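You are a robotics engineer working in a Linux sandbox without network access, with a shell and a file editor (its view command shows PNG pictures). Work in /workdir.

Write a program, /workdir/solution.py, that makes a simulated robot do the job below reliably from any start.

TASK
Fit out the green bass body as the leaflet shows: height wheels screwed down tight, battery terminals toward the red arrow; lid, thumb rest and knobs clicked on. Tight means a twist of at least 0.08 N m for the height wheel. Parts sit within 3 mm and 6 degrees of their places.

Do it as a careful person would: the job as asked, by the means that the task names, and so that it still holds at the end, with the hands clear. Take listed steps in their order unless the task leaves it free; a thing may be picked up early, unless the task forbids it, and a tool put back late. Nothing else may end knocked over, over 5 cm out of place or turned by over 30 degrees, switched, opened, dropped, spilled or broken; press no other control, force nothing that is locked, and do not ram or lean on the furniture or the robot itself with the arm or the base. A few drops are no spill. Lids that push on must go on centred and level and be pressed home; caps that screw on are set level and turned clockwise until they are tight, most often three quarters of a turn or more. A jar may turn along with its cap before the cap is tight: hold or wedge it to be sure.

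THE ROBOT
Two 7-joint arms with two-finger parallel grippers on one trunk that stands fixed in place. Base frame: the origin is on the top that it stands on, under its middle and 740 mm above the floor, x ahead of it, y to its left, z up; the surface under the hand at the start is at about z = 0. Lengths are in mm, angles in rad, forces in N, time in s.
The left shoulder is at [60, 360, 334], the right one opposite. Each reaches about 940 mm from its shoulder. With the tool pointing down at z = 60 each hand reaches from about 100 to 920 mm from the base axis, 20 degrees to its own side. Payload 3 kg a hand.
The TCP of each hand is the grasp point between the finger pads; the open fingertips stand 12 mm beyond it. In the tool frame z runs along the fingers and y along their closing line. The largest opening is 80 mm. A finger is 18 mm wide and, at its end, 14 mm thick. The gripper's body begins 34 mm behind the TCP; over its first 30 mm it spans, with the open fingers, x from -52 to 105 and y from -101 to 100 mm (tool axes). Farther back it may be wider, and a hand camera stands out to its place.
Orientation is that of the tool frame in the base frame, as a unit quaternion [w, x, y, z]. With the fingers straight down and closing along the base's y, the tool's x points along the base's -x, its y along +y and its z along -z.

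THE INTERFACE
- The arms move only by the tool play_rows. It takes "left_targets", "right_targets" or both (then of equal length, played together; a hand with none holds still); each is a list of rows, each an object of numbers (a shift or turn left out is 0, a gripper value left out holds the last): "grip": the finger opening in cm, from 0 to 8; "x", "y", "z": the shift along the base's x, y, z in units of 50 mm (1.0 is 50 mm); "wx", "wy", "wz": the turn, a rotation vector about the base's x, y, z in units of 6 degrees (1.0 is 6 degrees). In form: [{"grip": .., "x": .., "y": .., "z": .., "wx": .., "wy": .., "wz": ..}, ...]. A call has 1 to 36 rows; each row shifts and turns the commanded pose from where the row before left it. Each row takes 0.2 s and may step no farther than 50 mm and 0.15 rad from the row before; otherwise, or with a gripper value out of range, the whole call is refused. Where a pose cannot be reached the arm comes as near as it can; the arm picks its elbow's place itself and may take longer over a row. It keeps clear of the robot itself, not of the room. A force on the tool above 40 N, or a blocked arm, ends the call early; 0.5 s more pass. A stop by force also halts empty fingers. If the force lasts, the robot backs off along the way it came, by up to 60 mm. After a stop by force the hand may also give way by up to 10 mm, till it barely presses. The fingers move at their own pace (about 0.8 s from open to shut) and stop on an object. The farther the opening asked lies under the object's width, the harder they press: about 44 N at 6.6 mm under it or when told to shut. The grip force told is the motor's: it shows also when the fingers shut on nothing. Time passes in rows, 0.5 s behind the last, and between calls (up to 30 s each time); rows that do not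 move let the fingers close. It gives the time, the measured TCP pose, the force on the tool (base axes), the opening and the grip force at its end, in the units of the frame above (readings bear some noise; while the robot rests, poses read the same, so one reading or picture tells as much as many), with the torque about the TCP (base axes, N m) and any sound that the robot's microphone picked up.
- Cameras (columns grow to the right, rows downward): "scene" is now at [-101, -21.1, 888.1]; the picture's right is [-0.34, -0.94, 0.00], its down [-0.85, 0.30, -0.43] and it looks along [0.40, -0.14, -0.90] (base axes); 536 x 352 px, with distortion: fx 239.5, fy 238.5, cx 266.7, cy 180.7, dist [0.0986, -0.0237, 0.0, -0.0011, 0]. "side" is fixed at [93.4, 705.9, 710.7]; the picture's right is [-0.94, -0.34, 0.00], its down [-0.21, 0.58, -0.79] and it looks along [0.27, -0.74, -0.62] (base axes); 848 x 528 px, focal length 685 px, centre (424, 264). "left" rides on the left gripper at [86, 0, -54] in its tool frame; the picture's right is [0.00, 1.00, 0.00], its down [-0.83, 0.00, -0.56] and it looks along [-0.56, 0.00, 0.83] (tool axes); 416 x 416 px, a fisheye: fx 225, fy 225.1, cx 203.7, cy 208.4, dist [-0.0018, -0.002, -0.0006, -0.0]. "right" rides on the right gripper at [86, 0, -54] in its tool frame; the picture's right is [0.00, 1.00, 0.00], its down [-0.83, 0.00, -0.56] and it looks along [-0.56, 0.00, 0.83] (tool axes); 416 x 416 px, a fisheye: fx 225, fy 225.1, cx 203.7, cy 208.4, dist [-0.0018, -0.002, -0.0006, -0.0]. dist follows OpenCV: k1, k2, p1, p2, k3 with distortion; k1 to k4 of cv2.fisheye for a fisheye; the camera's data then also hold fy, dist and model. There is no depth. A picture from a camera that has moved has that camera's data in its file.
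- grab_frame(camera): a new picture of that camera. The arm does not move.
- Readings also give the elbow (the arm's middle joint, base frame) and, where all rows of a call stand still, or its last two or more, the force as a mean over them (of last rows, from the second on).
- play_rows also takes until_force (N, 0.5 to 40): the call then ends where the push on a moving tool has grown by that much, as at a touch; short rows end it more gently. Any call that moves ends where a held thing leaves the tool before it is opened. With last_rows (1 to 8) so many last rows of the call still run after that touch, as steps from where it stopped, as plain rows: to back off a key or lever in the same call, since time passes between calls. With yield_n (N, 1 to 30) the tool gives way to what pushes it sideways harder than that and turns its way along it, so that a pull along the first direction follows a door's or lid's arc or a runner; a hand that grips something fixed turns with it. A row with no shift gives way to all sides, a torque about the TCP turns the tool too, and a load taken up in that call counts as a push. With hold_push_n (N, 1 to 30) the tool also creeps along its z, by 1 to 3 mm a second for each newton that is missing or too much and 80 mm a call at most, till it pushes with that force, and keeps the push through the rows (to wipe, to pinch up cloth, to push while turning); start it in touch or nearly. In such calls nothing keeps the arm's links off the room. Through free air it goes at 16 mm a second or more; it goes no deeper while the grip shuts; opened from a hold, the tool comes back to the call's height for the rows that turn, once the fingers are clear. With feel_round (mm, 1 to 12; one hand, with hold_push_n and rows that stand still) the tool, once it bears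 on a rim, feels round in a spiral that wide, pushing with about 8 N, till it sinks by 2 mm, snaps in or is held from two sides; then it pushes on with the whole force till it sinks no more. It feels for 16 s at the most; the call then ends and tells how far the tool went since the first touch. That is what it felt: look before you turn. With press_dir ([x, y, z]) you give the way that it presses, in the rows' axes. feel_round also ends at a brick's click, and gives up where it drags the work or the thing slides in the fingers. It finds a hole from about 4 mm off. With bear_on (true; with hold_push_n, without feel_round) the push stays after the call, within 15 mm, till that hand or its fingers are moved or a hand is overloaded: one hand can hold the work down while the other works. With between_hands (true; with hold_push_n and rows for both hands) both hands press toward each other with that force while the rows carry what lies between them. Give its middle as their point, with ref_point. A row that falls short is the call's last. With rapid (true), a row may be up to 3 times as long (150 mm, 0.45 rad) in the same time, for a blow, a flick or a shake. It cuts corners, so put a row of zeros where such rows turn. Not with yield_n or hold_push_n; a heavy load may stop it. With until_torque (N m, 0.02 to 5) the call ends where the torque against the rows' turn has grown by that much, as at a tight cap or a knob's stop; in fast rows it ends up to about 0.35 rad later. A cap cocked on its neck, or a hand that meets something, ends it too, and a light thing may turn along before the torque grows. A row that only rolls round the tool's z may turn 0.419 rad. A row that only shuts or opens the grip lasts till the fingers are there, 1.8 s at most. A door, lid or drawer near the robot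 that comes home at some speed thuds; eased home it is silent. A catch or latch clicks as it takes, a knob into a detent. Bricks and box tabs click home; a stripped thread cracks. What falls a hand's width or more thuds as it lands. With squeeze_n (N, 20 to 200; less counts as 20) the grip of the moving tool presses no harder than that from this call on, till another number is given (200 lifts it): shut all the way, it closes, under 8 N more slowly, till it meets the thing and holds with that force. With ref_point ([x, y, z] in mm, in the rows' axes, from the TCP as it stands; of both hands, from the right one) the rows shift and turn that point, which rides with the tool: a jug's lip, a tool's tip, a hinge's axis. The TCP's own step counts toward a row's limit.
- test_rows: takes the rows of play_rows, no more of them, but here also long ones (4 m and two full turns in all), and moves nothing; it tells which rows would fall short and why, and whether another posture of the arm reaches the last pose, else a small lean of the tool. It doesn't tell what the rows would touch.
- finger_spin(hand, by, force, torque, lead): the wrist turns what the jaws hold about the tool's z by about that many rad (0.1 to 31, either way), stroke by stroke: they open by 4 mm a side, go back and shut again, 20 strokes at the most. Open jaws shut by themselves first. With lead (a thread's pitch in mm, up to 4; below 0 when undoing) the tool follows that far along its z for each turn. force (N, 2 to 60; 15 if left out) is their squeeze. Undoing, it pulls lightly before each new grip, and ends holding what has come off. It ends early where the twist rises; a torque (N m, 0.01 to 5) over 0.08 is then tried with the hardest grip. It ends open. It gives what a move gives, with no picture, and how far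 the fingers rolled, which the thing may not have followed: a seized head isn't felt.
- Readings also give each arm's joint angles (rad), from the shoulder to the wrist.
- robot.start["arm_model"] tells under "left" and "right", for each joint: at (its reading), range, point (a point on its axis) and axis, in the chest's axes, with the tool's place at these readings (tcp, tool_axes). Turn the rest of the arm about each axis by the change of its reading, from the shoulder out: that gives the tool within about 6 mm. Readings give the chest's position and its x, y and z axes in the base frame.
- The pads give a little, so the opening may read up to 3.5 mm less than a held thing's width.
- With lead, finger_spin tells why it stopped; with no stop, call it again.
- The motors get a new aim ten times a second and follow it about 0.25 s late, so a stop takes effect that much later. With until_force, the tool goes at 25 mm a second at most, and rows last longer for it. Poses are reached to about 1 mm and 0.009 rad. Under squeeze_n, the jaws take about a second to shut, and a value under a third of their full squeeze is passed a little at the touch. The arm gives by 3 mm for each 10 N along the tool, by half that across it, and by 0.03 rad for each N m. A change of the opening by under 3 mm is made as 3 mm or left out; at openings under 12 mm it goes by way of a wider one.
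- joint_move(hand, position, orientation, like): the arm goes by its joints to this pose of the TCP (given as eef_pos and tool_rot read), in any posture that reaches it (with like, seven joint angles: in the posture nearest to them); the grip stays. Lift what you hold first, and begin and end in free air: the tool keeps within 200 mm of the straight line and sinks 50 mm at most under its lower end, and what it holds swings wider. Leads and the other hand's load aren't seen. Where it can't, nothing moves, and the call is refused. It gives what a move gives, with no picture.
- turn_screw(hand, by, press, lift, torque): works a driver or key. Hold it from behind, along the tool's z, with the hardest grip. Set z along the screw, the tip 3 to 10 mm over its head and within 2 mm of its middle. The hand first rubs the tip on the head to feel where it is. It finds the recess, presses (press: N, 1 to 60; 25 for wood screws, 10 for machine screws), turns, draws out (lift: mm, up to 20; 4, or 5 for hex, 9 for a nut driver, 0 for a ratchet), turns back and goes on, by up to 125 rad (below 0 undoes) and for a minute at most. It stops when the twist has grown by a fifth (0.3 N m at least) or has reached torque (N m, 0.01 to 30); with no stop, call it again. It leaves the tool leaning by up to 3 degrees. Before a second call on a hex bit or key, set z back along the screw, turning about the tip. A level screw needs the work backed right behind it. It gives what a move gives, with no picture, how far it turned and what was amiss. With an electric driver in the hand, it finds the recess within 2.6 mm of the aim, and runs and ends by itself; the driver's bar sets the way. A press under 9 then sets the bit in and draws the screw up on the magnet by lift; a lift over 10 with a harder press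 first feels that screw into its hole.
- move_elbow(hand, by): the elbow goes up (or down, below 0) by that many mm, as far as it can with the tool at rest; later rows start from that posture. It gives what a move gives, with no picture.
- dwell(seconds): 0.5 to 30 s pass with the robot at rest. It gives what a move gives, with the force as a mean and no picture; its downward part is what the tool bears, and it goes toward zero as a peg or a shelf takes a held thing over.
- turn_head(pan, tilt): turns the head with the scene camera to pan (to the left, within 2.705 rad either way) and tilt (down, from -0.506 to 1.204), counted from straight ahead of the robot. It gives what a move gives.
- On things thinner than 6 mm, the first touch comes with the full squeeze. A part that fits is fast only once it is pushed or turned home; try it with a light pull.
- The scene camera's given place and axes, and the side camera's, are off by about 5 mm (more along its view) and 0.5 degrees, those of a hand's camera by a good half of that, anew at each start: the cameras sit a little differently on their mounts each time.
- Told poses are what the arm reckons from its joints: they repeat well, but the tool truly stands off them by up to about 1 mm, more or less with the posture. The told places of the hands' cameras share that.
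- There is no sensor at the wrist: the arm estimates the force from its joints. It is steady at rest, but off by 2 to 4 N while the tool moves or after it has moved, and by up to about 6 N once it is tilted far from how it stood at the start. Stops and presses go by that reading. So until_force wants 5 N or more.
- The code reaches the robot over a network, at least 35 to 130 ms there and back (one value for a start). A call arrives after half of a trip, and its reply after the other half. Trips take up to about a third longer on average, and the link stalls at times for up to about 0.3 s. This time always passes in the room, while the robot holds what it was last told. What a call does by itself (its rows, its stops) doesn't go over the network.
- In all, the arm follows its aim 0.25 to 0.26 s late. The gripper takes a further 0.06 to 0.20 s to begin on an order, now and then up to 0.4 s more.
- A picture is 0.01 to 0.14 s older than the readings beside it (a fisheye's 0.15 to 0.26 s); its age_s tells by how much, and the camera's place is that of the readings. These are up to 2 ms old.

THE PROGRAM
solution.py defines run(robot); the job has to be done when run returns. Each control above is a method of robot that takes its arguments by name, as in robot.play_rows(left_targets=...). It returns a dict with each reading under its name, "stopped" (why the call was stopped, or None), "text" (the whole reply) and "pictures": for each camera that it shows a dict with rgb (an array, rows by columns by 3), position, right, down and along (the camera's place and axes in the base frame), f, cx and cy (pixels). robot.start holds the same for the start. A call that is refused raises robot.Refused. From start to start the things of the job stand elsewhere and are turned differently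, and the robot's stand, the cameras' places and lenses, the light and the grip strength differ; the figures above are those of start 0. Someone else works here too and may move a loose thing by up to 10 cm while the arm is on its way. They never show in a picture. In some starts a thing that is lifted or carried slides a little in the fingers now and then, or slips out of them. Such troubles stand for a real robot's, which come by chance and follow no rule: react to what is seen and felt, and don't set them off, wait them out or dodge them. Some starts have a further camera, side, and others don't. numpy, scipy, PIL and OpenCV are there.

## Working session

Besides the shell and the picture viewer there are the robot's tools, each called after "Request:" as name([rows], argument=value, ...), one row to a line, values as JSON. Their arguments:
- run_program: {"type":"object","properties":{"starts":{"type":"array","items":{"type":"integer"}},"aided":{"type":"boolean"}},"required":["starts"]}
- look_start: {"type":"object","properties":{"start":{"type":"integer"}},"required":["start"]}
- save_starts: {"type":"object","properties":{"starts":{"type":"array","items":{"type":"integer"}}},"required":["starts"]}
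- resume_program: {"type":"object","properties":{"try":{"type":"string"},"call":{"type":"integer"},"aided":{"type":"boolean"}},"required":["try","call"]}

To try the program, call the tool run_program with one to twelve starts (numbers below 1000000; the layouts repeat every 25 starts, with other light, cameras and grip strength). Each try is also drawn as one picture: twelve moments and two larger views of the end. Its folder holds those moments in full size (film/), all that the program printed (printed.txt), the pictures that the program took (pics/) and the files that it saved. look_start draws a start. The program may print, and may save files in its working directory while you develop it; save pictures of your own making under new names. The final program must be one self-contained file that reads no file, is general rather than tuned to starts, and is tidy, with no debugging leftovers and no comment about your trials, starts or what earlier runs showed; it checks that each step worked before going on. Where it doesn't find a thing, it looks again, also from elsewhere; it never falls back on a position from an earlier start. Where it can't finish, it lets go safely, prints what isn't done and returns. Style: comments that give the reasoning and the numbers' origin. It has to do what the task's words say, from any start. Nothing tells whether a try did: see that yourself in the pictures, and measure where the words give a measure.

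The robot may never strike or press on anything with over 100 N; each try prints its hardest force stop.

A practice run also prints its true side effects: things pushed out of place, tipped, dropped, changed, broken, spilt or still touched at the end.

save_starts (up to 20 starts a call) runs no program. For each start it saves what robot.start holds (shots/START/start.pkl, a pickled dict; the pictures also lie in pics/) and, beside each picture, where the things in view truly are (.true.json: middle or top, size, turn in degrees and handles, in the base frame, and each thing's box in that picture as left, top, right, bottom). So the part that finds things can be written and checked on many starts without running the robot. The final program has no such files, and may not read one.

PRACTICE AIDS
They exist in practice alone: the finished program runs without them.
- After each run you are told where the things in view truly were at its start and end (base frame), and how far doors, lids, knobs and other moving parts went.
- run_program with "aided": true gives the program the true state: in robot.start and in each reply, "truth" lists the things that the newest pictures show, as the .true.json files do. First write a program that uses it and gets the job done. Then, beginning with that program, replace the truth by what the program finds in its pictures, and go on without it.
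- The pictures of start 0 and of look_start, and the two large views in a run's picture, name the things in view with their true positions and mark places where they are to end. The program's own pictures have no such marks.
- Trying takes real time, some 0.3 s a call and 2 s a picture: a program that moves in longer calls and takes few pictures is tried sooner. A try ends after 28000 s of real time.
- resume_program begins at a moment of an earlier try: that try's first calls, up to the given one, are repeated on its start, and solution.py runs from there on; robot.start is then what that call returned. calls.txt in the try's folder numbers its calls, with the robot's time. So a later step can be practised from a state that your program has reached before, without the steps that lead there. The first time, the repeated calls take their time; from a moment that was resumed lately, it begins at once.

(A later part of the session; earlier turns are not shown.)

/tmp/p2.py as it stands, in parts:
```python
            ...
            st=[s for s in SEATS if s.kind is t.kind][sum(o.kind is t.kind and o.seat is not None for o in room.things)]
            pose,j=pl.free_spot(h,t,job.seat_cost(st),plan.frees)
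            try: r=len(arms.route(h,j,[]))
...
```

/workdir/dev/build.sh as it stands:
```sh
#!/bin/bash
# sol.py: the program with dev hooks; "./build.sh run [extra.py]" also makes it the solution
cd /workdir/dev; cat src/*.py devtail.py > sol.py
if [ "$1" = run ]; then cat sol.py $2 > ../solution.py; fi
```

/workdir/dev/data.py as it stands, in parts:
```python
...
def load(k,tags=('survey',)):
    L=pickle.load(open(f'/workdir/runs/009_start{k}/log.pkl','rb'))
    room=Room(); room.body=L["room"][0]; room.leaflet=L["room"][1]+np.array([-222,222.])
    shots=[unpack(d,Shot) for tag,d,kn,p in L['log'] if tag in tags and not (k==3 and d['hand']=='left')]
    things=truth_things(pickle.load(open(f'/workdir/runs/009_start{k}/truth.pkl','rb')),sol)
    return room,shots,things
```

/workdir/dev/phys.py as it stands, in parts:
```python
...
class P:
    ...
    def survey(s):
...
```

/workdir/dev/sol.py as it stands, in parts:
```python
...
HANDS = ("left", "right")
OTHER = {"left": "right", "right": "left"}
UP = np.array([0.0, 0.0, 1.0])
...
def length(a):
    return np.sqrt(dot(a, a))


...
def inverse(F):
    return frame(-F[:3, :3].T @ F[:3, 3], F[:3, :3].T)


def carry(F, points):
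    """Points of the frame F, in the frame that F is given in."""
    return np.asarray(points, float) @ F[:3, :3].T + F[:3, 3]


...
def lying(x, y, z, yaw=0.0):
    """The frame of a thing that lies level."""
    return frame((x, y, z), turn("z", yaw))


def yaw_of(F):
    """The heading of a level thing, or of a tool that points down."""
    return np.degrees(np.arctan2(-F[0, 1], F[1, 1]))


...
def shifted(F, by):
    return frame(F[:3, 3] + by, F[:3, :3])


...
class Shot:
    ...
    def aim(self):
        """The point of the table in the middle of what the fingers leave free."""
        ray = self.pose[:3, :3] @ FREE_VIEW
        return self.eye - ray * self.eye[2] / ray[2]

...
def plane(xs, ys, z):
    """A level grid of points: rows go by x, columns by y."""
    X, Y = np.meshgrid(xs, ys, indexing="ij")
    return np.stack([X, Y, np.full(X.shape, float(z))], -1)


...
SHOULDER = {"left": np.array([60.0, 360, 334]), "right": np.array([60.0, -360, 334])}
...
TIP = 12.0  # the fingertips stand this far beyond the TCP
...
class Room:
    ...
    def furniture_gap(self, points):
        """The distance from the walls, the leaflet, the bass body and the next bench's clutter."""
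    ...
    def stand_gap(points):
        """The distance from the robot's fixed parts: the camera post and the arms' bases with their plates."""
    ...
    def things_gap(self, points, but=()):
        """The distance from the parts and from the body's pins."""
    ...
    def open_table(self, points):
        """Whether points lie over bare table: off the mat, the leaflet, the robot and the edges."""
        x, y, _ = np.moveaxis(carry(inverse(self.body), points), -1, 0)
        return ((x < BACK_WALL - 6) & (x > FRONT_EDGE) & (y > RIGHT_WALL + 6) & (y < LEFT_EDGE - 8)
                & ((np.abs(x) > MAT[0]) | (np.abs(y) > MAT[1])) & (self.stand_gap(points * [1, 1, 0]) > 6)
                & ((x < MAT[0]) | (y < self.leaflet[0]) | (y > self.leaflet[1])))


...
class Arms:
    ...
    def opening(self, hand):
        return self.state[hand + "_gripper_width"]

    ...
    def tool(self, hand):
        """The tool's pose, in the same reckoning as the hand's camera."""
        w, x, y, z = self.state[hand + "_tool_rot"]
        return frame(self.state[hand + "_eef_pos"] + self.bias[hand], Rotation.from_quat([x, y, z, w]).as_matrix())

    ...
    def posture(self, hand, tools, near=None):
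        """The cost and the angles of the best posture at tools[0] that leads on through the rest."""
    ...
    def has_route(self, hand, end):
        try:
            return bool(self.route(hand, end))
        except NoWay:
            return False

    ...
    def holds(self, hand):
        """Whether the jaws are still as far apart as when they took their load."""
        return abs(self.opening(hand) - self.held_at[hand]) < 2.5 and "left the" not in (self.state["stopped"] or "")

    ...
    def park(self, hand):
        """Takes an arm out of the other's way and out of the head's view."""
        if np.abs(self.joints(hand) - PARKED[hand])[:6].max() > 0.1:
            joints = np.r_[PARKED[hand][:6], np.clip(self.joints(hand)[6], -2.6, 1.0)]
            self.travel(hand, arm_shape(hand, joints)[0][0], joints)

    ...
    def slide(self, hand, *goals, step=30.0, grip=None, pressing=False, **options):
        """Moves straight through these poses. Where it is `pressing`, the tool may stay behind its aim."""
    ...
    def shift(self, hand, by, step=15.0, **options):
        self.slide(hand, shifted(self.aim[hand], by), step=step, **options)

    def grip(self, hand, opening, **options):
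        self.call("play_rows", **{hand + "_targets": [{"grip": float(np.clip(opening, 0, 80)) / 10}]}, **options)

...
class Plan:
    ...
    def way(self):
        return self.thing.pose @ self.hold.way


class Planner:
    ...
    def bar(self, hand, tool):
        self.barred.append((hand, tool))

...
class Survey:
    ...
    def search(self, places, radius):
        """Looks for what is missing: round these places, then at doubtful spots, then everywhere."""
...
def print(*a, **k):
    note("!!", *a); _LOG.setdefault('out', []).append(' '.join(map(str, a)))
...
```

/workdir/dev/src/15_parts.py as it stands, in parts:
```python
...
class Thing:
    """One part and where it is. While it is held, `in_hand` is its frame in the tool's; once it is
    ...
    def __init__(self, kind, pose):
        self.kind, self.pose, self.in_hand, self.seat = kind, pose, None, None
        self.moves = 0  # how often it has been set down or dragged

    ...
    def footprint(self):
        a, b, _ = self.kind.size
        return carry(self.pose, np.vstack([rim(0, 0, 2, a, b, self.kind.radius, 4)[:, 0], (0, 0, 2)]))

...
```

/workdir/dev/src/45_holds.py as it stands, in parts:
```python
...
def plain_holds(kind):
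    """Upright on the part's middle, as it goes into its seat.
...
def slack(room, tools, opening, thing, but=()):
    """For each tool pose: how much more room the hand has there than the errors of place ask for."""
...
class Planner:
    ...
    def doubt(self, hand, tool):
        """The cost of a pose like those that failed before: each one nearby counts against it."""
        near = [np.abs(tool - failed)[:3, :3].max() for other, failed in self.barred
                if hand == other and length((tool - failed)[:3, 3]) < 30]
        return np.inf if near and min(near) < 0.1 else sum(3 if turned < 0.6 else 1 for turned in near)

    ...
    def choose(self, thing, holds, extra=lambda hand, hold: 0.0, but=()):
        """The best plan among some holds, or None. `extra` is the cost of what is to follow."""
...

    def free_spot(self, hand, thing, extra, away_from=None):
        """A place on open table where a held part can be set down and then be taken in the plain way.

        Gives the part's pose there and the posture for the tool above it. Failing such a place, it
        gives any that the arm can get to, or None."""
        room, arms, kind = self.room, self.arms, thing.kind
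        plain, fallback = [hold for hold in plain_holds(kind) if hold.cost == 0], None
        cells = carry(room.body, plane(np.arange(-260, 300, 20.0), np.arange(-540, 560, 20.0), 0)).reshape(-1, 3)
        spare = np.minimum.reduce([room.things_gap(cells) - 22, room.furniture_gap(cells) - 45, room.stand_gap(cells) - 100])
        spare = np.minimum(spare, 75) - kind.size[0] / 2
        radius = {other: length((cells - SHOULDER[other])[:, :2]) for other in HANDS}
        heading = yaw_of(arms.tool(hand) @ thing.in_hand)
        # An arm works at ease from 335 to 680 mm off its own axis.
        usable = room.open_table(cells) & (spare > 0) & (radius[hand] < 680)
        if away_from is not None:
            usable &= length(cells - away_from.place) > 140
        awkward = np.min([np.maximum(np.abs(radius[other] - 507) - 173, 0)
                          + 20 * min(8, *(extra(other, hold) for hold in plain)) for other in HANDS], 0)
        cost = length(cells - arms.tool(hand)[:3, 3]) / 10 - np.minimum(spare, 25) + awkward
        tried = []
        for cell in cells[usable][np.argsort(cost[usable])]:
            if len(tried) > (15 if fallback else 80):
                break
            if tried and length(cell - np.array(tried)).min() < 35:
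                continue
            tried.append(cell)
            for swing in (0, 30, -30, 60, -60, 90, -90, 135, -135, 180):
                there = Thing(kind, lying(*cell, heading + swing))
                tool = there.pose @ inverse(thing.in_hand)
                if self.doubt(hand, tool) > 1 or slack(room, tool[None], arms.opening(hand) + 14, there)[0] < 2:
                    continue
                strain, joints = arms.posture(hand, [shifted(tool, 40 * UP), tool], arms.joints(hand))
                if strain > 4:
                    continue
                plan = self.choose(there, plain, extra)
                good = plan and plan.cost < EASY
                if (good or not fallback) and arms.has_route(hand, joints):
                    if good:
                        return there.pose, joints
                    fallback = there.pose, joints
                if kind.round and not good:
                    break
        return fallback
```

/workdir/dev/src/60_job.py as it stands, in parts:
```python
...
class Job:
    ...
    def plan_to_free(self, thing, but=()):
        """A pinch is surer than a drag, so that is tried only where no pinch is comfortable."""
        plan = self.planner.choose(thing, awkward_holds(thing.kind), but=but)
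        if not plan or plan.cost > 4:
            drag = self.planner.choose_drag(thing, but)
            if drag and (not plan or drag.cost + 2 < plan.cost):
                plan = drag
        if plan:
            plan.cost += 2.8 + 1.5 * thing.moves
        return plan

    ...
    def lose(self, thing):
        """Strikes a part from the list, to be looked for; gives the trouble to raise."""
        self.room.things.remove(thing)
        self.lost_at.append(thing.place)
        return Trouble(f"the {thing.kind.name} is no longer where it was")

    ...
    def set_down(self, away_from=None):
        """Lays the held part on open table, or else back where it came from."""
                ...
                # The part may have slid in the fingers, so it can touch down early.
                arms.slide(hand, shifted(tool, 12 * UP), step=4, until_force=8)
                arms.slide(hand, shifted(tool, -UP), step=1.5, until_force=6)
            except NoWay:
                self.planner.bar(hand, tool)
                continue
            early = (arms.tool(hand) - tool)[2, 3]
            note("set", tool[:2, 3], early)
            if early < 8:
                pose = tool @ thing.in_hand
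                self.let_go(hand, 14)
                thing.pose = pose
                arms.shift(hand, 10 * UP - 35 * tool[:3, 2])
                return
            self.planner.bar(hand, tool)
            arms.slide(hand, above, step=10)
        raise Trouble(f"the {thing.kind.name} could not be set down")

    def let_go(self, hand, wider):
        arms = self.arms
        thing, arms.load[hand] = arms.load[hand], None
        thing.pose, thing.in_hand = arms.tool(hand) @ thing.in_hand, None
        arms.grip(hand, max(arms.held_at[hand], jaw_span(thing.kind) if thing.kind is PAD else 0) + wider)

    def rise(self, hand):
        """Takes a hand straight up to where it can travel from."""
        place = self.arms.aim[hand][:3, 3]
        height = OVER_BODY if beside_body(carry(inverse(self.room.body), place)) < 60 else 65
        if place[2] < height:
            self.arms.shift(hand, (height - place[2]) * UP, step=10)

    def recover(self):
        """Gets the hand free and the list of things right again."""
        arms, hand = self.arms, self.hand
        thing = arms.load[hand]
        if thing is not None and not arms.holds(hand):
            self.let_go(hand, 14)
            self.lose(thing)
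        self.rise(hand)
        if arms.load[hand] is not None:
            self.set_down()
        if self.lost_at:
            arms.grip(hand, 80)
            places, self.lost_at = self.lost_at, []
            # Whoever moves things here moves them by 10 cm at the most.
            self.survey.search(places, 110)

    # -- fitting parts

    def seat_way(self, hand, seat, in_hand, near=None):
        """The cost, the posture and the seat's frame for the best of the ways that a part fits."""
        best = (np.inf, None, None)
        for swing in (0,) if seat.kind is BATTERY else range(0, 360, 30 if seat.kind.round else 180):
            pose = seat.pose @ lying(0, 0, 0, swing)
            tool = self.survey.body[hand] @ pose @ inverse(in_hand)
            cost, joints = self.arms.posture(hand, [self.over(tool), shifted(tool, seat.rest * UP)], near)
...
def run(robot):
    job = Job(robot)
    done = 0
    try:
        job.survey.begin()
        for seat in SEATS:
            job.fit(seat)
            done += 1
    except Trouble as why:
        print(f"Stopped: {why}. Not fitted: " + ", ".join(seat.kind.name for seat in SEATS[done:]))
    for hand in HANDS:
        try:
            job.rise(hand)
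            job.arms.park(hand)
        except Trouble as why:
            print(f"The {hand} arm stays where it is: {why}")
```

```bash
cd /workdir/dev; python - <<'E'
def rep(a,b,cnt=1):
    global s
    assert s.count(a)>=1,a
    s=s.replace(a,b)
def between(a,b,new):
    global s
    i=s.index(a); j=s.index(b,i) if b else len(s); s=s[:i]+new+s[j:]
p='src/60_job.py'; s=open(p).read()
rep('''            if early < 8:
                pose = tool @ thing.in_hand
                self.let_go(hand, 14)
                thing.pose = pose
                arms.shift(hand, 10 * UP - 35 * tool[:3, 2])
                return
            self.planner.bar(hand, tool)
            arms.slide(hand, above, step=10)
''','''            if early > 8 or not spot:
                self.planner.bar(hand, tool)
            if early <= 8:
                pose = tool @ thing.in_hand
                self.let_go(hand, 14)
                thing.pose = pose
                arms.shift(hand, 10 * UP - 35 * tool[:3, 2])
                return
            arms.slide(hand, above, step=10)
''')
between("    def recover(self):","    # -- fitting parts",'''    def free_hand(self):
        """Gets the working hand empty and into free air."""
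        arms, hand = self.arms, self.hand
        thing = arms.load[hand]
        if thing is not None and not arms.holds(hand):
            self.let_go(hand, 14)
            self.lose(thing)
        self.rise(hand)
        if arms.load[hand] is not None:
            self.set_down()

    def recover(self):
        """Gets the hand free and the list of things right again."""
        self.free_hand()
        if self.lost_at:
            self.arms.grip(self.hand, 80)
            places, self.lost_at = self.lost_at, []
            # Whoever moves things here moves them by 10 cm at the most.
            self.survey.search(places, 110)

    def stand_back(self):
        """Lets go of what may still be held, and takes both hands out of the way."""
        arms = self.arms
        try:
            self.free_hand()
        except Trouble as why:
            print(f"The {self.hand} hand lets go where it is: {why}")
        for hand in (self.hand, OTHER[self.hand]):
            try:
                if arms.load[hand] is not None:
                    arms.shift(hand, (TIP - arms.aim[hand][2, 3]) * UP, step=4, until_force=7)
                    self.let_go(hand, 14)
                self.rise(hand)
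                arms.park(hand)
            except Trouble as why:
                print(f"The {hand} arm stays where it is: {why}")

''')
between("    for hand in HANDS:\n        try:\n            job.rise",None,'''    if job.room.body is not None:
        job.stand_back()
''')
open(p,'w').write(s)
E
./build.sh; sed -i "s/pose,j=pl.free_spot/t.moves+=1; pose,j=pl.free_spot/" /tmp/p2.py; (timeout 550 python /tmp/p2.py 0 26 2 4 5 > /tmp/o1.txt 2>&1 &  timeout 550 python /tmp/p2.py 6 7 8 9 10 11 > /tmp/o2.txt 2>&1; wait); cat /tmp/o1.txt /tmp/o2.txt | cut -c1-170
```

```text
0 height wheel [628. 190.] left cost 3.4 yaw 15 lean -0 x 0 open 14  q5 -0.0  -> [604. 185.] q5 -0.0 route 1 1s
0 height wheel [133. 272.] left cost 4.8 yaw -15 lean -50 x -10 open 80 [ 38.9  -38.88   0.  ] q5 0.4  
0 black knob [585.  97.] left cost 3.7 yaw -60 lean 10 x 0 open 14  q5 0.3  -> [584. 125.] q5 0.3 route 1 1s
0 chrome knob [ 483. -586.] right cost 3.2 yaw -75 lean -0 x 0 open 14  q5 -0.0  -> [444. 105.] q5 0.4 route 2 4s
0 chrome knob [ 291. -585.] right cost 3.3 yaw -45 lean -12 x -1 open 14  q5 0.0  -> [ 124. -155.] q5 -2.5 route 2 3s
0 total 16
26 pickup [ 598. -403.] right cost 4.4 yaw 60 lean 20 x -0 open 0 [-27.61 -47.57   0.  ] q5 0.6  
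26 height wheel [ 64. -55.] right cost 7.1 yaw -0 lean -38 x 3 open 7  q5 1.0  -> [146. 137.] q5 1.2 route 2 5s
26 saddle [543. 142.] left cost 3.4 yaw -52 lean 10 x -0 open 14  q5 0.3  -> [546. 176.] q5 0.3 route 1 0s
26 saddle [643. 250.] left cost 3.6 yaw 16 lean 10 x 0 open 14  q5 -0.2  -> [566. 176.] q5 -0.3 route 1 0s
26 saddle [112.  83.] right cost 6.1 yaw -119 lean -0 x 0 open 14  q5 -0.8  -> [146. 117.] q5 -0.5 route 1 0s
26 battery [ 145. -466.] right cost 5.0 yaw -39 lean -38 x -18 open 14  q5 -0.1  -> [ 244. -643.] q5 -0.8 route 2 0s
26 total 13
2 pickup [ 672. -288.] right cost 3.7 yaw -0 lean 20 x 1 open 0 [-55.     0.25   0.  ] q5 -0.1  
2 height wheel [640. 371.] left cost 4.4 yaw -60 lean 27 x -0 open 14  q5 0.9  -> [577. 413.] q5 0.1 route 2 1s
2 thumb rest [692. 385.] left cost 4.9 yaw -0 lean 20 x 72 open 80 [-27.28  47.76   0.  ] q5 0.2  
2 thumb rest [665. 433.] left cost 4.6 yaw -9 lean 27 x 0 open 14  q5 -0.5  -> [537. 433.] q5 -0.4 route 1 0s
2 tailpiece [119. 195.] right cost 4.2 yaw 125 lean 19 x -1 open 14  q5 0.4  -> [ 354. -226.] q5 0.9 route 2 1s
2 lid [ 124. -188.] left cost 5.5 yaw -14 lean -38 x 9 open 14  q5 0.5  -> [ 274. -226.] q5 1.0 route 1 2s
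2 black knob [414. 620.] left cost 3.2 yaw 75 lean -0 x 0 open 14  q5 -0.0  -> [136. 135.] q5 -2.6 route 3 4s
2 black knob [621. 471.] left cost 3.2 yaw 60 lean -0 x 0 open 14  q5 0.0  -> [136. 135.] q5 -2.7 route 3 3s
2 total 18
4 pad [ 305. -466.] right cost 3.6 yaw -27 lean -25 x -0 open 14  q5 0.1  -> [ 295. -422.] q5 0.5 route 1 2s
4 pad [ 295. -422.] right cost 5.3 yaw -57 lean -38 x 3 open 14  q5 0.4  -> [ 295. -422.] q5 0.4 route 1 2s
4 pad [ 295. -422.] right cost 6.8 yaw -57 lean -38 x 3 open 14  q5 0.4  -> [ 295. -422.] q5 0.4 route 1 2s
4 pad [ 295. -422.] right cost 8.3 yaw -57 lean -38 x 3 open 14  q5 0.4  -> [ 295. -422.] q5 0.4 route 1 2s
4 pickup [ 128. -508.] right cost 4.9 yaw -83 lean -38 x 3 open 14  q5 0.1  -> [ 415. -502.] q5 0.7 route 2 3s
4 pickup [ 415. -502.] right cost 4.7 yaw -83 lean -0 x 0 open 14  q5 0.1  -> [ 415. -502.] q5 0.1 route 1 3s
4 pickup [ 415. -502.] right cost 6.2 yaw -83 lean -0 x 0 open 14  q5 0.1  -> [ 415. -502.] q5 0.1 route 1 3s
4 saddle [ 63. 117.] right cost 4.9 yaw 22 lean -25 x -0 open 14  q5 0.4  -> [134. 137.] q5 -1.0 route 3 1s
4 black knob [603. 140.] right cost 8.0 yaw 165 lean -50 x 10 open 80 [-38.94  38.84   0.  ] q5 -1.1  
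4 black knob [564. 179.] left cost 3.9 yaw -45 lean 19 x 1 open 14  q5 -0.1  -> [554. 218.] q5 -0.1 route 1 1s
4 chrome knob [ 528. -513.] right cost 3.2 yaw -45 lean -0 x 0 open 14  q5 -0.0  -> [394. 158.] q5 0.6 route 3 4s
4 total 29
5 pad [ 145. -247.] left cost 5.7 yaw -60 lean 27 x -34 open 14  q5 -1.6  -> [ 273. -223.] q5 -0.2 route 2 3s
5 pickup [ 648. -376.] right cost 4.3 yaw -113 lean -12 x -36 open 14  q5 0.5  -> [ 632. -404.] q5 0.5 route 1 0s
5 saddle [196. 492.] left cost 3.8 yaw 66 lean -38 x 3 open 14  q5 0.2  -> [296. 597.] q5 0.2 route 1 0s
5 thumb rest [687. 432.] left cost 3.4 yaw -3 lean 10 x 0 open 14  q5 0.0  -> [635. 476.] q5 0.1 route 1 0s
5 battery [ 565. -213.] right cost 3.6 yaw 45 lean -0 x 0 open 14  q5 0.0  -> [ 593. -224.] q5 -0.0 route 1 0s
5 black knob [437. 481.] left cost 3.2 yaw 15 lean -0 x 0 open 14  q5 0.0  -> [134. 138.] q5 -2.7 route 3 3s
5 black knob [617. 378.] left cost 3.2 yaw -60 lean -0 x 0 open 14  q5 0.0  -> [134. 138.] q5 -2.7 route 3 3s
5 chrome knob [ 668. -237.] right cost 3.7 yaw 30 lean 19 x 1 open 14  q5 0.4  -> [ 652. -244.] q5 0.4 route 1 1s
5 total 17
6 pad [ 195. -226.] left cost 5.2 yaw -49 lean 19 x -33 open 14  q5 -1.0  -> [ 337. -225.] q5 -0.8 route 1 1s
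6 saddle [213. 472.] left cost 3.8 yaw 59 lean -38 x 0 open 14  q5 0.2  -> [335. 555.] q5 0.2 route 1 0s
6 black knob [446. 593.] left cost 3.2 yaw 60 lean -0 x 0 open 14  q5 -0.0  -> [136. 135.] q5 -2.6 route 3 3s
6 black knob [575. 381.] left cost 3.2 yaw -30 lean -0 x 0 open 14  q5 0.0  -> [136. 135.] q5 -2.6 route 3 3s
6 chrome knob [ 609. -172.] right cost 4.1 yaw 90 lean 27 x -0 open 14  q5 0.8  -> [ 617. -224.] q5 0.8 route 1 1s
6 total 13
7 pickup [  99. -500.] right cost 5.8 yaw 169 lean 19 x 36 open 14  q5 2.6  -> [ 267. -633.] q5 -0.3 route 3 1s
7 height wheel [102. -15.] right cost 6.3 yaw -30 lean -20 x 21 open 80 [27.42 47.68  0.  ] q5 1.1  
7 saddle [602.  90.] left cost 4.3 yaw -60 lean 28 x 1 open 0 [-14.33  53.1    0.  ] q5 -0.0  
7 chrome knob [ 407. -612.] right cost 3.2 yaw -75 lean -0 x 0 open 14  q5 -0.0  -> [ 126. -153.] q5 2.7 route 3 4s
7 chrome knob [ 579. -432.] right cost 4.1 yaw 75 lean 19 x 0 open 14  q5 0.5  -> [465. 107.] q5 0.3 route 3 2s
7 total 14
8 battery [ 165. -446.] right cost 5.2 yaw 166 lean 19 x 0 open 14  q5 2.7  -> [ 295. -604.] q5 -0.4 route 2 0s
8 total 7
9 pad [ 240. -305.] right cost 4.4 yaw -52 lean -38 x 25 open 14  q5 0.6  -> [ 392. -325.] q5 0.5 route 1 1s
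9 pickup [ 653. -239.] right cost 4.9 yaw -108 lean -38 x -40 open 14  q5 1.2  -> [ 612. -246.] q5 1.2 route 1 0s
9 saddle [574. 316.] left cost 4.5 yaw -65 lean 27 x 0 open 14  q5 1.2  -> [575. 374.] q5 1.7 route 1 0s
9 saddle [204. 374.] left cost 5.3 yaw -167 lean 10 x -0 open 14  q5 -2.7  -> [375. 475.] q5 -0.1 route 2 0s
9 battery [ 99. -11.] right cost 4.8 yaw 30 lean -50 x 2 open 0 [ 53.07 -14.44   0.  ] q5 0.5  
9 black knob [323. 407.] left cost 3.5 yaw 30 lean -25 x -0 open 14  q5 0.2  -> [134. 136.] q5 -2.1 route 3 4s
9 chrome knob [ 689. -327.] right cost 3.4 yaw -0 lean 10 x 1 open 14  q5 -0.1  -> [ 652. -326.] q5 -0.1 route 1 1s
9 total 14
10 pickup [ 220. -458.] right cost 3.9 yaw -24 lean -38 x 3 open 14  q5 -0.1  -> [ 344. -535.] q5 -0.1 route 1 0s
10 bridge [633. 257.] left cost 3.8 yaw -15 lean 20 x 1 open 0 [-47.66  27.46   0.  ] q5 0.1  
10 saddle [597.  88.] left cost 4.3 yaw -60 lean 28 x 2 open 0 [-14.28  53.11   0.  ] q5 -0.1  
10 saddle [175. 280.] right cost 5.1 yaw 167 lean 27 x -0 open 14  q5 -0.5  -> [244. 245.] q5 0.2 route 2 0s
10 battery [  48. -215.] left cost 4.4 yaw -78 lean 19 x 1 open 14  q5 -0.9  -> [164. 125.] q5 2.7 route 2 1s
10 chrome knob [ 480. -514.] right cost 3.2 yaw 0 lean -0 x 0 open 14  q5 0.0  -> [444. 105.] q5 -0.3 route 2 2s
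10 chrome knob [ 537. -452.] right cost 3.2 yaw 45 lean -0 x 0 open 14  q5 0.0  -> [444. 105.] q5 -0.0 route 3 2s
10 total 14
11 pad [ 198. -437.] right cost 4.0 yaw -8 lean -38 x 14 open 14  q5 -0.2  -> [ 277. -424.] q5 0.2 route 1 2s
11 pad [ 277. -424.] right cost 5.4 yaw -38 lean -25 x 22 open 14  q5 0.2  -> [ 277. -424.] q5 0.2 route 1 2s
11 pad [ 277. -424.] right cost 6.9 yaw -38 lean -25 x 22 open 14  q5 0.2  -> [ 277. -424.] q5 0.2 route 1 2s
11 pad [ 277. -424.] right cost 8.4 yaw -38 lean -25 x 22 open 14  q5 0.2  -> [ 277. -424.] q5 0.2 route 1 2s
11 pickup [ 559. -551.] right cost 3.8 yaw -52 lean 10 x -11 open 14  q5 -0.4  -> [ 537. -504.] q5 -0.5 route 1 2s
11 pickup [ 537. -504.] right cost 4.7 yaw -52 lean -0 x 0 open 14  q5 -0.0  -> [ 537. -504.] q5 -0.0 route 1 3s
11 pickup [ 537. -504.] right cost 6.2 yaw -52 lean -0 x 0 open 14  q5 -0.0  -> [ 537. -504.] q5 -0.0 route 1 3s
11 pickup [ 537. -504.] right cost 7.7 yaw -52 lean -0 x 0 open 14  q5 -0.0  -> [ 537. -504.] q5 -0.0 route 1 3s
11 saddle [560. 116.] left cost 5.1 yaw -105 lean 28 x -20 open 80 [ 0.06 55.    0.  ] q5 0.9  
11 saddle [560. 171.] right cost 4.5 yaw 144 lean -38 x 0 open 14  q5 -0.8  -> [418. 176.] q5 -0.8 route 1 0s
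11 saddle [614. 151.] left cost 5.4 yaw -0 lean 28 x 29 open 80 [-47.6   27.56   0.  ] q5 0.6  
11 saddle [566. 178.] left cost 4.9 yaw 122 lean -38 x 0 open 14  q5 1.9  -> [518. 256.] q5 1.8 route 1 0s
11 saddle [465. 115.] left cost 6.1 yaw -49 lean 19 x -0 open 14  q5 -0.5  -> [418. 156.] q5 -0.6 route 1 0s
11 thumb rest [189. 238.] left cost 3.9 yaw -27 lean -38 x -0 open 14  q5 0.1  -> [238. 196.] q5 0.5 route 1 0s
11 chrome knob [ 499. -371.] right cost 4.3 yaw 90 lean 27 x -0 open 14  q5 0.7  -> [418. 156.] q5 0.2 route 4 5s
11 total 32
```

```bash
cd /workdir/dev; python - <<'E'
def rep(a,b,cnt=1):
    global s
    assert s.count(a)>=1,a
    s=s.replace(a,b)
p='src/45_holds.py'; s=open(p).read()
i=s.index("    def free_spot(")
s=s[:i]+'''    def free_spot(self, hand, thing, extra, away_from=None):
        """The best place on open table to set a held part down at, so that it can then be taken in the plain way.

        Gives the part's pose there and the posture for the tool above it, or None."""
        room, arms, kind = self.room, self.arms, thing.kind
        plain = [hold for hold in plain_holds(kind) if hold.cost == 0]
        cells = carry(room.body, plane(np.arange(-260, 300, 20.0), np.arange(-540, 560, 20.0), 0)).reshape(-1, 3)
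        spare = np.minimum.reduce([room.things_gap(cells) - 15, room.furniture_gap(cells) - 35, room.stand_gap(cells) - 100])
        spare = np.minimum(spare, 85) - (kind.size[0] + kind.size[1]) / 4
        # An arm works at ease from 335 to 735 mm off its own axis.
        stretch = {other: np.maximum(np.abs(length((cells - SHOULDER[other])[:, :2]) - 535) - 200, 0) for other in HANDS}
        usable = room.open_table(cells) & (spare > 0) & (stretch[hand] < 120)
        if away_from is not None:
            usable &= length(cells - away_from.place) > 140
        later = np.min([stretch[other] + 20 * min(8, *(extra(other, hold) for hold in plain)) for other in HANDS], 0)
        promise = length(cells - arms.tool(hand)[:3, 3]) / 15 - np.minimum(spare, 35) + stretch[hand] + later
        heading, tried, least, best = yaw_of(arms.tool(hand) @ thing.in_hand), [], np.inf, None
        for cell in cells[usable][np.argsort(promise[usable])]:
            if least < 2.5 + len(tried) / 10 or len(tried) > 80:
                break
            if tried and length(cell - np.array(tried)).min() < 35:
                continue
            tried.append(cell)
            for swing in (0, 30, -30, 60, -60, 90, -90, 120, -120, 150, -150, 180):
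                there = Thing(kind, lying(*cell, heading + swing))
                tool = there.pose @ inverse(thing.in_hand)
                if (slack(room, tool[None], arms.opening(hand) + 14, there)[0] < 2
                        or room.things_gap(there.footprint()).min() < 8):
                    continue
                cost, joints = arms.posture(hand, [shifted(tool, 45 * UP), tool], arms.joints(hand))
                cost += self.doubt(hand, tool)
                if cost > min(5, least - 1):
                    continue
                plan = self.choose(there, plain, extra)
                cost += plan.cost if plan else 10
                if cost < least and arms.has_route(hand, joints):
                    least, best = cost, (there.pose, joints)
                if least < 2.5 or kind.round:
                    break
        return best
'''
open(p,'w').write(s)
p='src/60_job.py'; s=open(p).read()
rep("2.8 + 1.5 * thing.moves","2.8 + 4 * thing.moves")
open(p,'w').write(s)
p='src/15_parts.py'; s=open(p).read()
rep("how often it has been set down or dragged","how often it has been set down")
open(p,'w').write(s)
E
./build.sh; (timeout 550 python /tmp/p2.py 0 26 2 4 5 > /tmp/o1.txt 2>&1 &  timeout 550 python /tmp/p2.py 6 7 8 9 10 11 > /tmp/o2.txt 2>&1; wait); cat /tmp/o1.txt /tmp/o2.txt | grep -E "^(4|11) |q5 -?2\.. route|total|Error|STUCK|black|chrome" | sed 's/open 14//; s/cost//' | cut -c1-130
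```

```text
0 black knob [585.  97.] left  3.7 yaw -60 lean 10 x 0   q5 0.3  -> [544. 125.] q5 0.4 route 1 1s
0 chrome knob [ 483. -586.] right  3.2 yaw -75 lean -0 x 0   q5 -0.0  -> [444. 105.] q5 0.4 route 2 5s
0 chrome knob [ 291. -585.] right  3.3 yaw -45 lean -12 x -1   q5 0.0  -> [444. 105.] q5 0.5 route 2 2s
0 total 16
26 total 11
2 black knob [414. 620.] left  3.2 yaw 75 lean -0 x 0   q5 -0.0  -> [ 555. -187.] q5 -0.2 route 2 5s
2 black knob [621. 471.] left  3.2 yaw 60 lean -0 x 0   q5 0.0  -> [ 375. -206.] q5 0.3 route 3 3s
2 total 20
4 pad [ 305. -466.] right  3.6 yaw -27 lean -25 x -0   q5 0.1  -> [394. 318.] q5 0.4 route 2 1s
4 pickup [ 128. -508.] right  4.9 yaw -83 lean -38 x 3   q5 0.1  -> [394. 318.] q5 1.2 route 2 1s
4 saddle [ 63. 117.] right  4.9 yaw 22 lean -25 x -0   q5 0.4  -> [194. 177.] q5 -0.7 route 5 5s
4 black knob [603. 140.] right  8.0 yaw 165 lean -50 x 10 open 80 [-38.94  38.84   0.  ] q5 -1.1  
4 black knob [564. 179.] left  3.9 yaw -45 lean 19 x 1   q5 -0.1  -> [554. 218.] q5 -0.1 route 1 1s
4 chrome knob [ 528. -513.] right  3.2 yaw -45 lean -0 x 0   q5 -0.0  -> [394. 158.] q5 0.6 route 3 5s
4 total 20
5 black knob [437. 481.] left  3.2 yaw 15 lean -0 x 0   q5 0.0  -> [ 373. -203.] q5 0.2 route 2 2s
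5 black knob [617. 378.] left  3.2 yaw -60 lean -0 x 0   q5 0.0  -> [ 373. -203.] q5 -0.2 route 2 2s
5 chrome knob [ 668. -237.] right  3.7 yaw 30 lean 19 x 1   q5 0.4  -> [ 652. -284.] q5 0.3 route 1 1s
5 total 20
6 black knob [446. 593.] left  3.2 yaw 60 lean -0 x 0   q5 -0.0  -> [ 377. -205.] q5 0.3 route 2 3s
6 black knob [575. 381.] left  3.2 yaw -30 lean -0 x 0   q5 0.0  -> [ 477. -244.] q5 0.1 route 2 2s
6 chrome knob [ 609. -172.] right  4.1 yaw 90 lean 27 x -0   q5 0.8  -> [ 617. -224.] q5 0.8 route 1 1s
6 total 13
7 chrome knob [ 407. -612.] right  3.2 yaw -75 lean -0 x 0   q5 -0.0  -> [445. 107.] q5 0.4 route 3 4s
7 chrome knob [ 579. -432.] right  4.1 yaw 75 lean 19 x 0   q5 0.5  -> [465. 107.] q5 0.3 route 3 3s
7 total 15
8 total 8
9 black knob [323. 407.] left  3.5 yaw 30 lean -25 x -0   q5 0.2  -> [ 373. -205.] q5 0.8 route 2 3s
9 chrome knob [ 689. -327.] right  3.4 yaw -0 lean 10 x 1   q5 -0.1  -> [ 652. -326.] q5 -0.1 route 1 1s
9 total 12
10 chrome knob [ 480. -514.] right  3.2 yaw 0 lean -0 x 0   q5 0.0  -> [444. 105.] q5 -0.2 route 2 2s
10 chrome knob [ 537. -452.] right  3.2 yaw 45 lean -0 x 0   q5 0.0  -> [444. 105.] q5 -0.0 route 3 2s
10 total 14
11 pad [ 198. -437.] right  4.0 yaw -8 lean -38 x 14   q5 -0.2  -> [338. 156.] q5 0.1 route 2 1s
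11 pickup [ 559. -551.] right  3.8 yaw -52 lean 10 x -11   q5 -0.4  -> [338. 156.] q5 0.2 route 3 3s
11 saddle [560. 116.] left  5.1 yaw -105 lean 28 x -20 open 80 [ 0.06 55.    0.  ] q5 0.9  
11 saddle [560. 171.] right  4.5 yaw 144 lean -38 x 0   q5 -0.8  -> [418. 176.] q5 -0.7 route 1 0s
11 saddle [614. 151.] left  5.4 yaw -0 lean 28 x 29 open 80 [-47.6   27.56   0.  ] q5 0.6  
11 saddle [566. 178.] left  4.9 yaw 122 lean -38 x 0   q5 1.9  -> [518. 276.] q5 1.8 route 1 0s
11 saddle [465. 115.] left  6.1 yaw -49 lean 19 x -0   q5 -0.5  -> [418. 156.] q5 -0.5 route 1 0s
11 thumb rest [189. 238.] left  3.9 yaw -27 lean -38 x -0   q5 0.1  -> [358. 196.] q5 0.3 route 1 0s
11 chrome knob [ 499. -371.] right  4.3 yaw 90 lean 27 x -0   q5 0.7  -> [418. 156.] q5 0.2 route 4 4s
11 total 18
```

```bash
cd /workdir/dev; ./build.sh run; python -c "import ast;ast.parse(open('/workdir/solution.py').read())"; python -m pyflakes sol.py 2>&1 | head
```

```text
python3.13: No module named pyflakes
```

Request:
run_program(starts=[50,54,55,56,57,61], aided=true)

```text
start 50: the program ran to its end; ended at 1255 s after 747 calls; force stops 0; side effects: none; picture: runs/020_start50/film.png
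truly, at the start (base frame, mm): pickup pad middle [111.0, -560.0, 6.0], turned -48.0 degrees; soapbar pickup middle [494.0, -656.0, 10.0], turned 120.0 degrees; pickup pad middle [393.0, -483.0, 6.0], turned -70.0 degrees; soapbar pickup middle [548.0, -553.0, 10.0], turned -176.0 degrees; bridge bar middle [311.0, 108.0, 6.0], turned -90.0 degrees; saddle middle [404.0, 283.0, 8.0], turned 54.0 degrees; saddle middle [178.0, 139.0, 8.0], turned -108.0 degrees; saddle middle [222.0, 207.0, 8.0], turned 177.0 degrees; saddle middle [440.0, 300.0, 8.0], turned -49.0 degrees; tailpiece middle [322.0, 199.0, 7.0], turned 58.0 degrees; nine-volt battery middle [395.0, -660.0, 9.0], turned -96.0 degrees; height wheel middle [134.0, 272.0, 4.0], turned 54.0 degrees; height wheel middle [628.0, 190.0, 4.0], turned -132.0 degrees; battery lid middle [221.0, -481.0, 7.0], turned -97.0 degrees; wooden thumb rest middle [418.0, 116.0, 8.0], turned 130.0 degrees; black knurled knob middle [584.0, 97.0, 9.0], turned -138.0 degrees
truly, at the end (base frame, mm): pickup pad middle [325.0, -225.0, 32.0], turned 90.0 degrees; soapbar pickup middle [325.0, -225.0, 47.0], turned -90.0 degrees; pickup pad middle [324.0, -123.0, 32.0], turned -90.0 degrees; soapbar pickup middle [325.0, -123.0, 47.0], turned -90.0 degrees; bridge bar middle [325.0, -53.0, 59.0], turned -90.0 degrees; saddle middle [316.0, -53.0, 67.0], turned 90.0 degrees; saddle middle [334.0, -53.0, 67.0], turned -90.0 degrees; saddle middle [353.0, -53.0, 67.0], turned 90.0 degrees; saddle middle [296.0, -53.0, 67.0], turned -90.0 degrees; tailpiece middle [325.0, 3.0, 52.0], turned 90.0 degrees; nine-volt battery middle [428.0, -70.0, 35.0], turned -90.0 degrees; height wheel middle [279.0, -53.0, 49.0], turned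 23.0 degrees; height wheel middle [371.0, -53.0, 49.0], turned -162.0 degrees; battery lid middle [429.0, -70.0, 51.0], turned 91.0 degrees; wooden thumb rest middle [403.0, -175.0, 53.0], turned 90.0 degrees; black knurled knob middle [205.0, -60.0, 56.0], turned 160.0 degrees
done 19 troubles 1 sim 1255.1 real 1501 ["black knob: the left arm can't get down to the black knob that way"]

start 54: the program ran to its end; ended at 1341 s after 802 calls; force stops 0; side effects: none; picture: runs/020_start54/film.png
truly, at the start (base frame, mm): pickup pad middle [408.0, -430.0, 6.0], turned -111.0 degrees; soapbar pickup middle [407.0, -524.0, 10.0], turned 35.0 degrees; pickup pad middle [305.0, -468.0, 6.0], turned -117.0 degrees; soapbar pickup middle [128.0, -509.0, 10.0], turned 7.0 degrees; bridge bar middle [399.0, 158.0, 6.0], turned -94.0 degrees; saddle middle [283.0, 315.0, 8.0], turned 88.0 degrees; saddle middle [64.0, 117.0, 8.0], turned 22.0 degrees; saddle middle [246.0, 164.0, 8.0], turned -6.0 degrees; saddle middle [320.0, 357.0, 8.0], turned 168.0 degrees; tailpiece middle [541.0, 181.0, 7.0], turned 175.0 degrees; nine-volt battery middle [186.0, -618.0, 9.0], turned 122.0 degrees; height wheel middle [229.0, 217.0, 4.0], turned 49.0 degrees; height wheel middle [232.0, 280.0, 4.0], turned -116.0 degrees; battery lid middle [317.0, -563.0, 7.0], turned 111.0 degrees; wooden thumb rest middle [421.0, 258.0, 8.0], turned -173.0 degrees; black knurled knob middle [295.0, 212.0, 9.0], turned 87.0 degrees
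truly, at the end (base frame, mm): pickup pad middle [275.0, -73.0, 32.0], turned 89.0 degrees; soapbar pickup middle [275.0, -72.0, 47.0], turned 90.0 degrees; pickup pad middle [275.0, -175.0, 32.0], turned 90.0 degrees; soapbar pickup middle [275.0, -175.0, 47.0], turned -90.0 degrees; bridge bar middle [275.0, -3.0, 59.0], turned -90.0 degrees; saddle middle [266.0, -3.0, 67.0], turned 90.0 degrees; saddle middle [304.0, -3.0, 67.0], turned 89.0 degrees; saddle middle [247.0, -3.0, 67.0], turned -90.0 degrees; saddle middle [285.0, -3.0, 67.0], turned -90.0 degrees; tailpiece middle [275.0, 53.0, 52.0], turned 90.0 degrees; nine-volt battery middle [379.0, -21.0, 35.0], turned -90.0 degrees; height wheel middle [321.0, -3.0, 49.0], turned 49.0 degrees; height wheel middle [229.0, -3.0, 49.0], turned -175.0 degrees; battery lid middle [379.0, -20.0, 51.0], turned -90.0 degrees; wooden thumb rest middle [353.0, -125.0, 53.0], turned -90.0 degrees; black knurled knob middle [177.0, 33.0, 56.0], turned 90.0 degrees
done 19 troubles 1 sim 1341.2 real 1618 ['saddle: joint_move was refused: it found no way there; nothing moved']

start 55: the program ran to its end; ended at 1443 s after 900 calls; force stops 0; side effects: none; picture: runs/020_start55/film.png
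truly, at the start (base frame, mm): pickup pad middle [146.0, -248.0, 6.0], turned 31.0 degrees; soapbar pickup middle [650.0, -377.0, 10.0], turned 157.0 degrees; pickup pad middle [346.0, -261.0, 6.0], turned -127.0 degrees; soapbar pickup middle [434.0, -401.0, 10.0], turned -104.0 degrees; bridge bar middle [347.0, 512.0, 6.0], turned -166.0 degrees; saddle middle [496.0, 500.0, 8.0], turned 77.0 degrees; saddle middle [197.0, 492.0, 8.0], turned 155.0 degrees; saddle middle [230.0, 513.0, 8.0], turned -80.0 degrees; saddle middle [540.0, 531.0, 8.0], turned -18.0 degrees; tailpiece middle [506.0, 392.0, 7.0], turned -70.0 degrees; nine-volt battery middle [564.0, -213.0, 9.0], turned 134.0 degrees; height wheel middle [544.0, 483.0, 4.0], turned 142.0 degrees; height wheel middle [293.0, 399.0, 4.0], turned -99.0 degrees; battery lid middle [317.0, -418.0, 7.0], turned -1.0 degrees; wooden thumb rest middle [686.0, 432.0, 8.0], turned -93.0 degrees; black knurled knob middle [617.0, 378.0, 9.0], turned -108.0 degrees
truly, at the end (base frame, mm): pickup pad middle [375.0, 25.0, 32.0], turned 90.0 degrees; soapbar pickup middle [375.0, 26.0, 47.0], turned -90.0 degrees; pickup pad middle [374.0, 127.0, 32.0], turned -90.0 degrees; soapbar pickup middle [375.0, 127.0, 47.0], turned -90.0 degrees; bridge bar middle [374.0, 197.0, 59.0], turned 90.0 degrees; saddle middle [365.0, 197.0, 67.0], turned 90.0 degrees; saddle middle [403.0, 196.0, 67.0], turned 91.0 degrees; saddle middle [384.0, 197.0, 67.0], turned 90.0 degrees; saddle middle [346.0, 197.0, 67.0], turned -90.0 degrees; tailpiece middle [375.0, 254.0, 52.0], turned -90.0 degrees; nine-volt battery middle [479.0, 179.0, 35.0], turned -88.0 degrees; height wheel middle [421.0, 197.0, 49.0], turned 111.0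 degrees; height wheel middle [329.0, 197.0, 49.0], turned 116.0 degrees; battery lid middle [479.0, 181.0, 51.0], turned 90.0 degrees; wooden thumb rest middle [453.0, 75.0, 53.0], turned -90.0 degrees; black knurled knob middle [255.0, 190.0, 56.0], turned 8.0 degrees
done 19 troubles 4 sim 1442.7 real 1766 ['pad: the pad is no longer where it was', 'saddle: joint_move was refused: it found no way there; nothing moved']

start 56: the program ran to its end; ended at 1514 s after 939 calls; force stops 1, the hardest at 40 N; side effects: none; picture: runs/020_start56/film.png
truly, at the start (base frame, mm): pickup pad middle [194.0, -225.0, 6.0], turned 42.0 degrees; soapbar pickup middle [514.0, -235.0, 10.0], turned 79.0 degrees; pickup pad middle [346.0, -226.0, 6.0], turned -90.0 degrees; soapbar pickup middle [604.0, -377.0, 10.0], turned 64.0 degrees; bridge bar middle [431.0, 349.0, 6.0], turned 118.0 degrees; saddle middle [290.0, 366.0, 8.0], turned -168.0 degrees; saddle middle [287.0, 400.0, 8.0], turned -178.0 degrees; saddle middle [213.0, 471.0, 8.0], turned -122.0 degrees; saddle middle [524.0, 458.0, 8.0], turned 172.0 degrees; tailpiece middle [653.0, 487.0, 7.0], turned 76.0 degrees; nine-volt battery middle [278.0, -319.0, 9.0], turned 55.0 degrees; height wheel middle [316.0, 328.0, 4.0], turned 88.0 degrees; height wheel middle [424.0, 500.0, 4.0], turned 66.0 degrees; battery lid middle [367.0, -368.0, 7.0], turned -38.0 degrees; wooden thumb rest middle [435.0, 419.0, 8.0], turned -9.0 degrees; black knurled knob middle [446.0, 594.0, 9.0], turned 120.0 degrees
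truly, at the end (base frame, mm): soapbar pickup middle [375.0, 128.0, 47.0], turned 90.0 degrees; pickup pad middle [374.0, 127.0, 32.0], turned -90.0 degrees; soapbar pickup middle [375.0, 26.0, 47.0], turned 90.0 degrees; bridge bar middle [375.0, 197.0, 59.0], turned 90.0 degrees; saddle middle [384.0, 197.0, 67.0], turned 91.0 degrees; saddle middle [366.0, 197.0, 67.0], turned 91.0 degrees; saddle middle [404.0, 198.0, 67.0], turned -90.0 degrees; saddle middle [347.0, 197.0, 67.0], turned 90.0 degrees; tailpiece middle [374.0, 253.0, 52.0], turned 91.0 degrees; height wheel middle [328.0, 197.0, 49.0], turned 28.0 degrees; height wheel middle [420.0, 197.0, 49.0], turned 37.0 degrees; battery lid middle [478.0, 181.0, 51.0], turned 90.0 degrees; wooden thumb rest middle [453.0, 75.0, 53.0], turned -90.0 degrees; black knurled knob middle [276.0, 233.0, 56.0], turned -63.0 degrees; black knurled knob middle [254.0, 190.0, 56.0], turned -66.0 degrees; silver knurled knob middle [280.0, 100.0, 56.0], turned 176.0 degrees
done 19 troubles 16 sim 1513.6 real 1915 ['pad: joint_move was refused: it found no way there; nothing moved', 'pad: joint_move was refused: it found no way there; nothing moved']

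start 57: the program ran to its end; ended at 1256 s after 751 calls; force stops 0; side effects: none; picture: runs/020_start57/film.png
truly, at the start (base frame, mm): pickup pad middle [304.0, -591.0, 6.0], turned 101.0 degrees; soapbar pickup middle [98.0, -501.0, 10.0], turned -101.0 degrees; pickup pad middle [270.0, -525.0, 6.0], turned -95.0 degrees; soapbar pickup middle [466.0, -565.0, 10.0], turned 1.0 degrees; bridge bar middle [401.0, 116.0, 6.0], turned -78.0 degrees; saddle middle [269.0, 293.0, 8.0], turned 24.0 degrees; saddle middle [439.0, 268.0, 8.0], turned 119.0 degrees; saddle middle [603.0, 90.0, 8.0], turned 91.0 degrees; saddle middle [558.0, 120.0, 8.0], turned 49.0 degrees; tailpiece middle [551.0, 239.0, 7.0], turned 39.0 degrees; nine-volt battery middle [125.0, -654.0, 9.0], turned 121.0 degrees; height wheel middle [102.0, -16.0, 4.0], turned -110.0 degrees; height wheel middle [181.0, 174.0, 4.0], turned 131.0 degrees; battery lid middle [604.0, -513.0, 7.0], turned -133.0 degrees; wooden thumb rest middle [241.0, 131.0, 8.0], turned -60.0 degrees; black knurled knob middle [300.0, 125.0, 9.0], turned 97.0 degrees
truly, at the end (base frame, mm): pickup pad middle [325.0, -123.0, 32.0], turned 90.0 degrees; soapbar pickup middle [324.0, -225.0, 47.0], turned -90.0 degrees; pickup pad middle [323.0, -225.0, 32.0], turned -90.0 degrees; soapbar pickup middle [325.0, -123.0, 47.0], turned 90.0 degrees; bridge bar middle [324.0, -53.0, 59.0], turned -90.0 degrees; saddle middle [334.0, -53.0, 67.0], turned -90.0 degrees; saddle middle [296.0, -53.0, 67.0], turned 90.0 degrees; saddle middle [353.0, -53.0, 67.0], turned 90.0 degrees; saddle middle [315.0, -53.0, 67.0], turned 89.0 degrees; tailpiece middle [324.0, 3.0, 52.0], turned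 -90.0 degrees; nine-volt battery middle [428.0, -71.0, 35.0], turned -90.0 degrees; height wheel middle [278.0, -53.0, 49.0], turned -79.0 degrees; height wheel middle [370.0, -53.0, 49.0], turned 104.0 degrees; battery lid middle [429.0, -70.0, 51.0], turned 91.0 degrees; wooden thumb rest middle [403.0, -175.0, 53.0], turned -90.0 degrees; black knurled knob middle [204.0, -60.0, 56.0], turned 67.0 degrees
done 19 troubles 0 sim 1256.3 real 1478 []

start 61: the program ran to its end; ended at 1516 s after 902 calls; force stops 0; side effects: none; picture: runs/020_start61/film.png
truly, at the start (base frame, mm): pickup pad middle [437.0, -494.0, 6.0], turned -81.0 degrees; soapbar pickup middle [401.0, -411.0, 10.0], turned -96.0 degrees; pickup pad middle [196.0, -437.0, 6.0], turned -98.0 degrees; soapbar pickup middle [558.0, -551.0, 10.0], turned -142.0 degrees; bridge bar middle [403.0, 241.0, 6.0], turned 163.0 degrees; saddle middle [465.0, 114.0, 8.0], turned -49.0 degrees; saddle middle [267.0, 309.0, 8.0], turned 169.0 degrees; saddle middle [560.0, 116.0, 8.0], turned 148.0 degrees; saddle middle [613.0, 150.0, 8.0], turned -59.0 degrees; tailpiece middle [352.0, 365.0, 7.0], turned -97.0 degrees; nine-volt battery middle [344.0, -580.0, 9.0], turned 51.0 degrees; height wheel middle [243.0, 201.0, 4.0], turned 20.0 degrees; height wheel middle [307.0, 235.0, 4.0], turned -63.0 degrees; battery lid middle [422.0, -575.0, 7.0], turned 49.0 degrees; wooden thumb rest middle [189.0, 238.0, 8.0], turned 62.0 degrees; black knurled knob middle [469.0, 217.0, 9.0], turned -9.0 degrees
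truly, at the end (base frame, mm): pickup pad middle [275.0, -73.0, 32.0], turned 90.0 degrees; soapbar pickup middle [275.0, -73.0, 47.0], turned 90.0 degrees; pickup pad middle [275.0, -176.0, 32.0], turned -90.0 degrees; soapbar pickup middle [275.0, -176.0, 47.0], turned 90.0 degrees; bridge bar middle [274.0, -3.0, 59.0], turned 90.0 degrees; saddle middle [302.0, -3.0, 67.0], turned -91.0 degrees; saddle middle [246.0, -3.0, 67.0], turned 90.0 degrees; saddle middle [265.0, -3.0, 67.0], turned 90.0 degrees; saddle middle [284.0, -3.0, 67.0], turned -90.0 degrees; tailpiece middle [274.0, 53.0, 52.0], turned 90.0 degrees; nine-volt battery middle [379.0, -21.0, 35.0], turned -89.0 degrees; height wheel middle [228.0, -3.0, 49.0], turned -11.0 degrees; height wheel middle [320.0, -3.0, 49.0], turned -122.0 degrees; battery lid middle [378.0, -20.0, 51.0], turned 90.0 degrees; wooden thumb rest middle [353.0, -125.0, 53.0], turned 90.0 degrees; black knurled knob middle [176.0, 32.0, 56.0], turned -68.0 degrees
done 19 troubles 3 sim 1515.8 real 1740 ['saddle: the saddle is no longer where it was', 'saddle: the saddle is no longer where it was']
```

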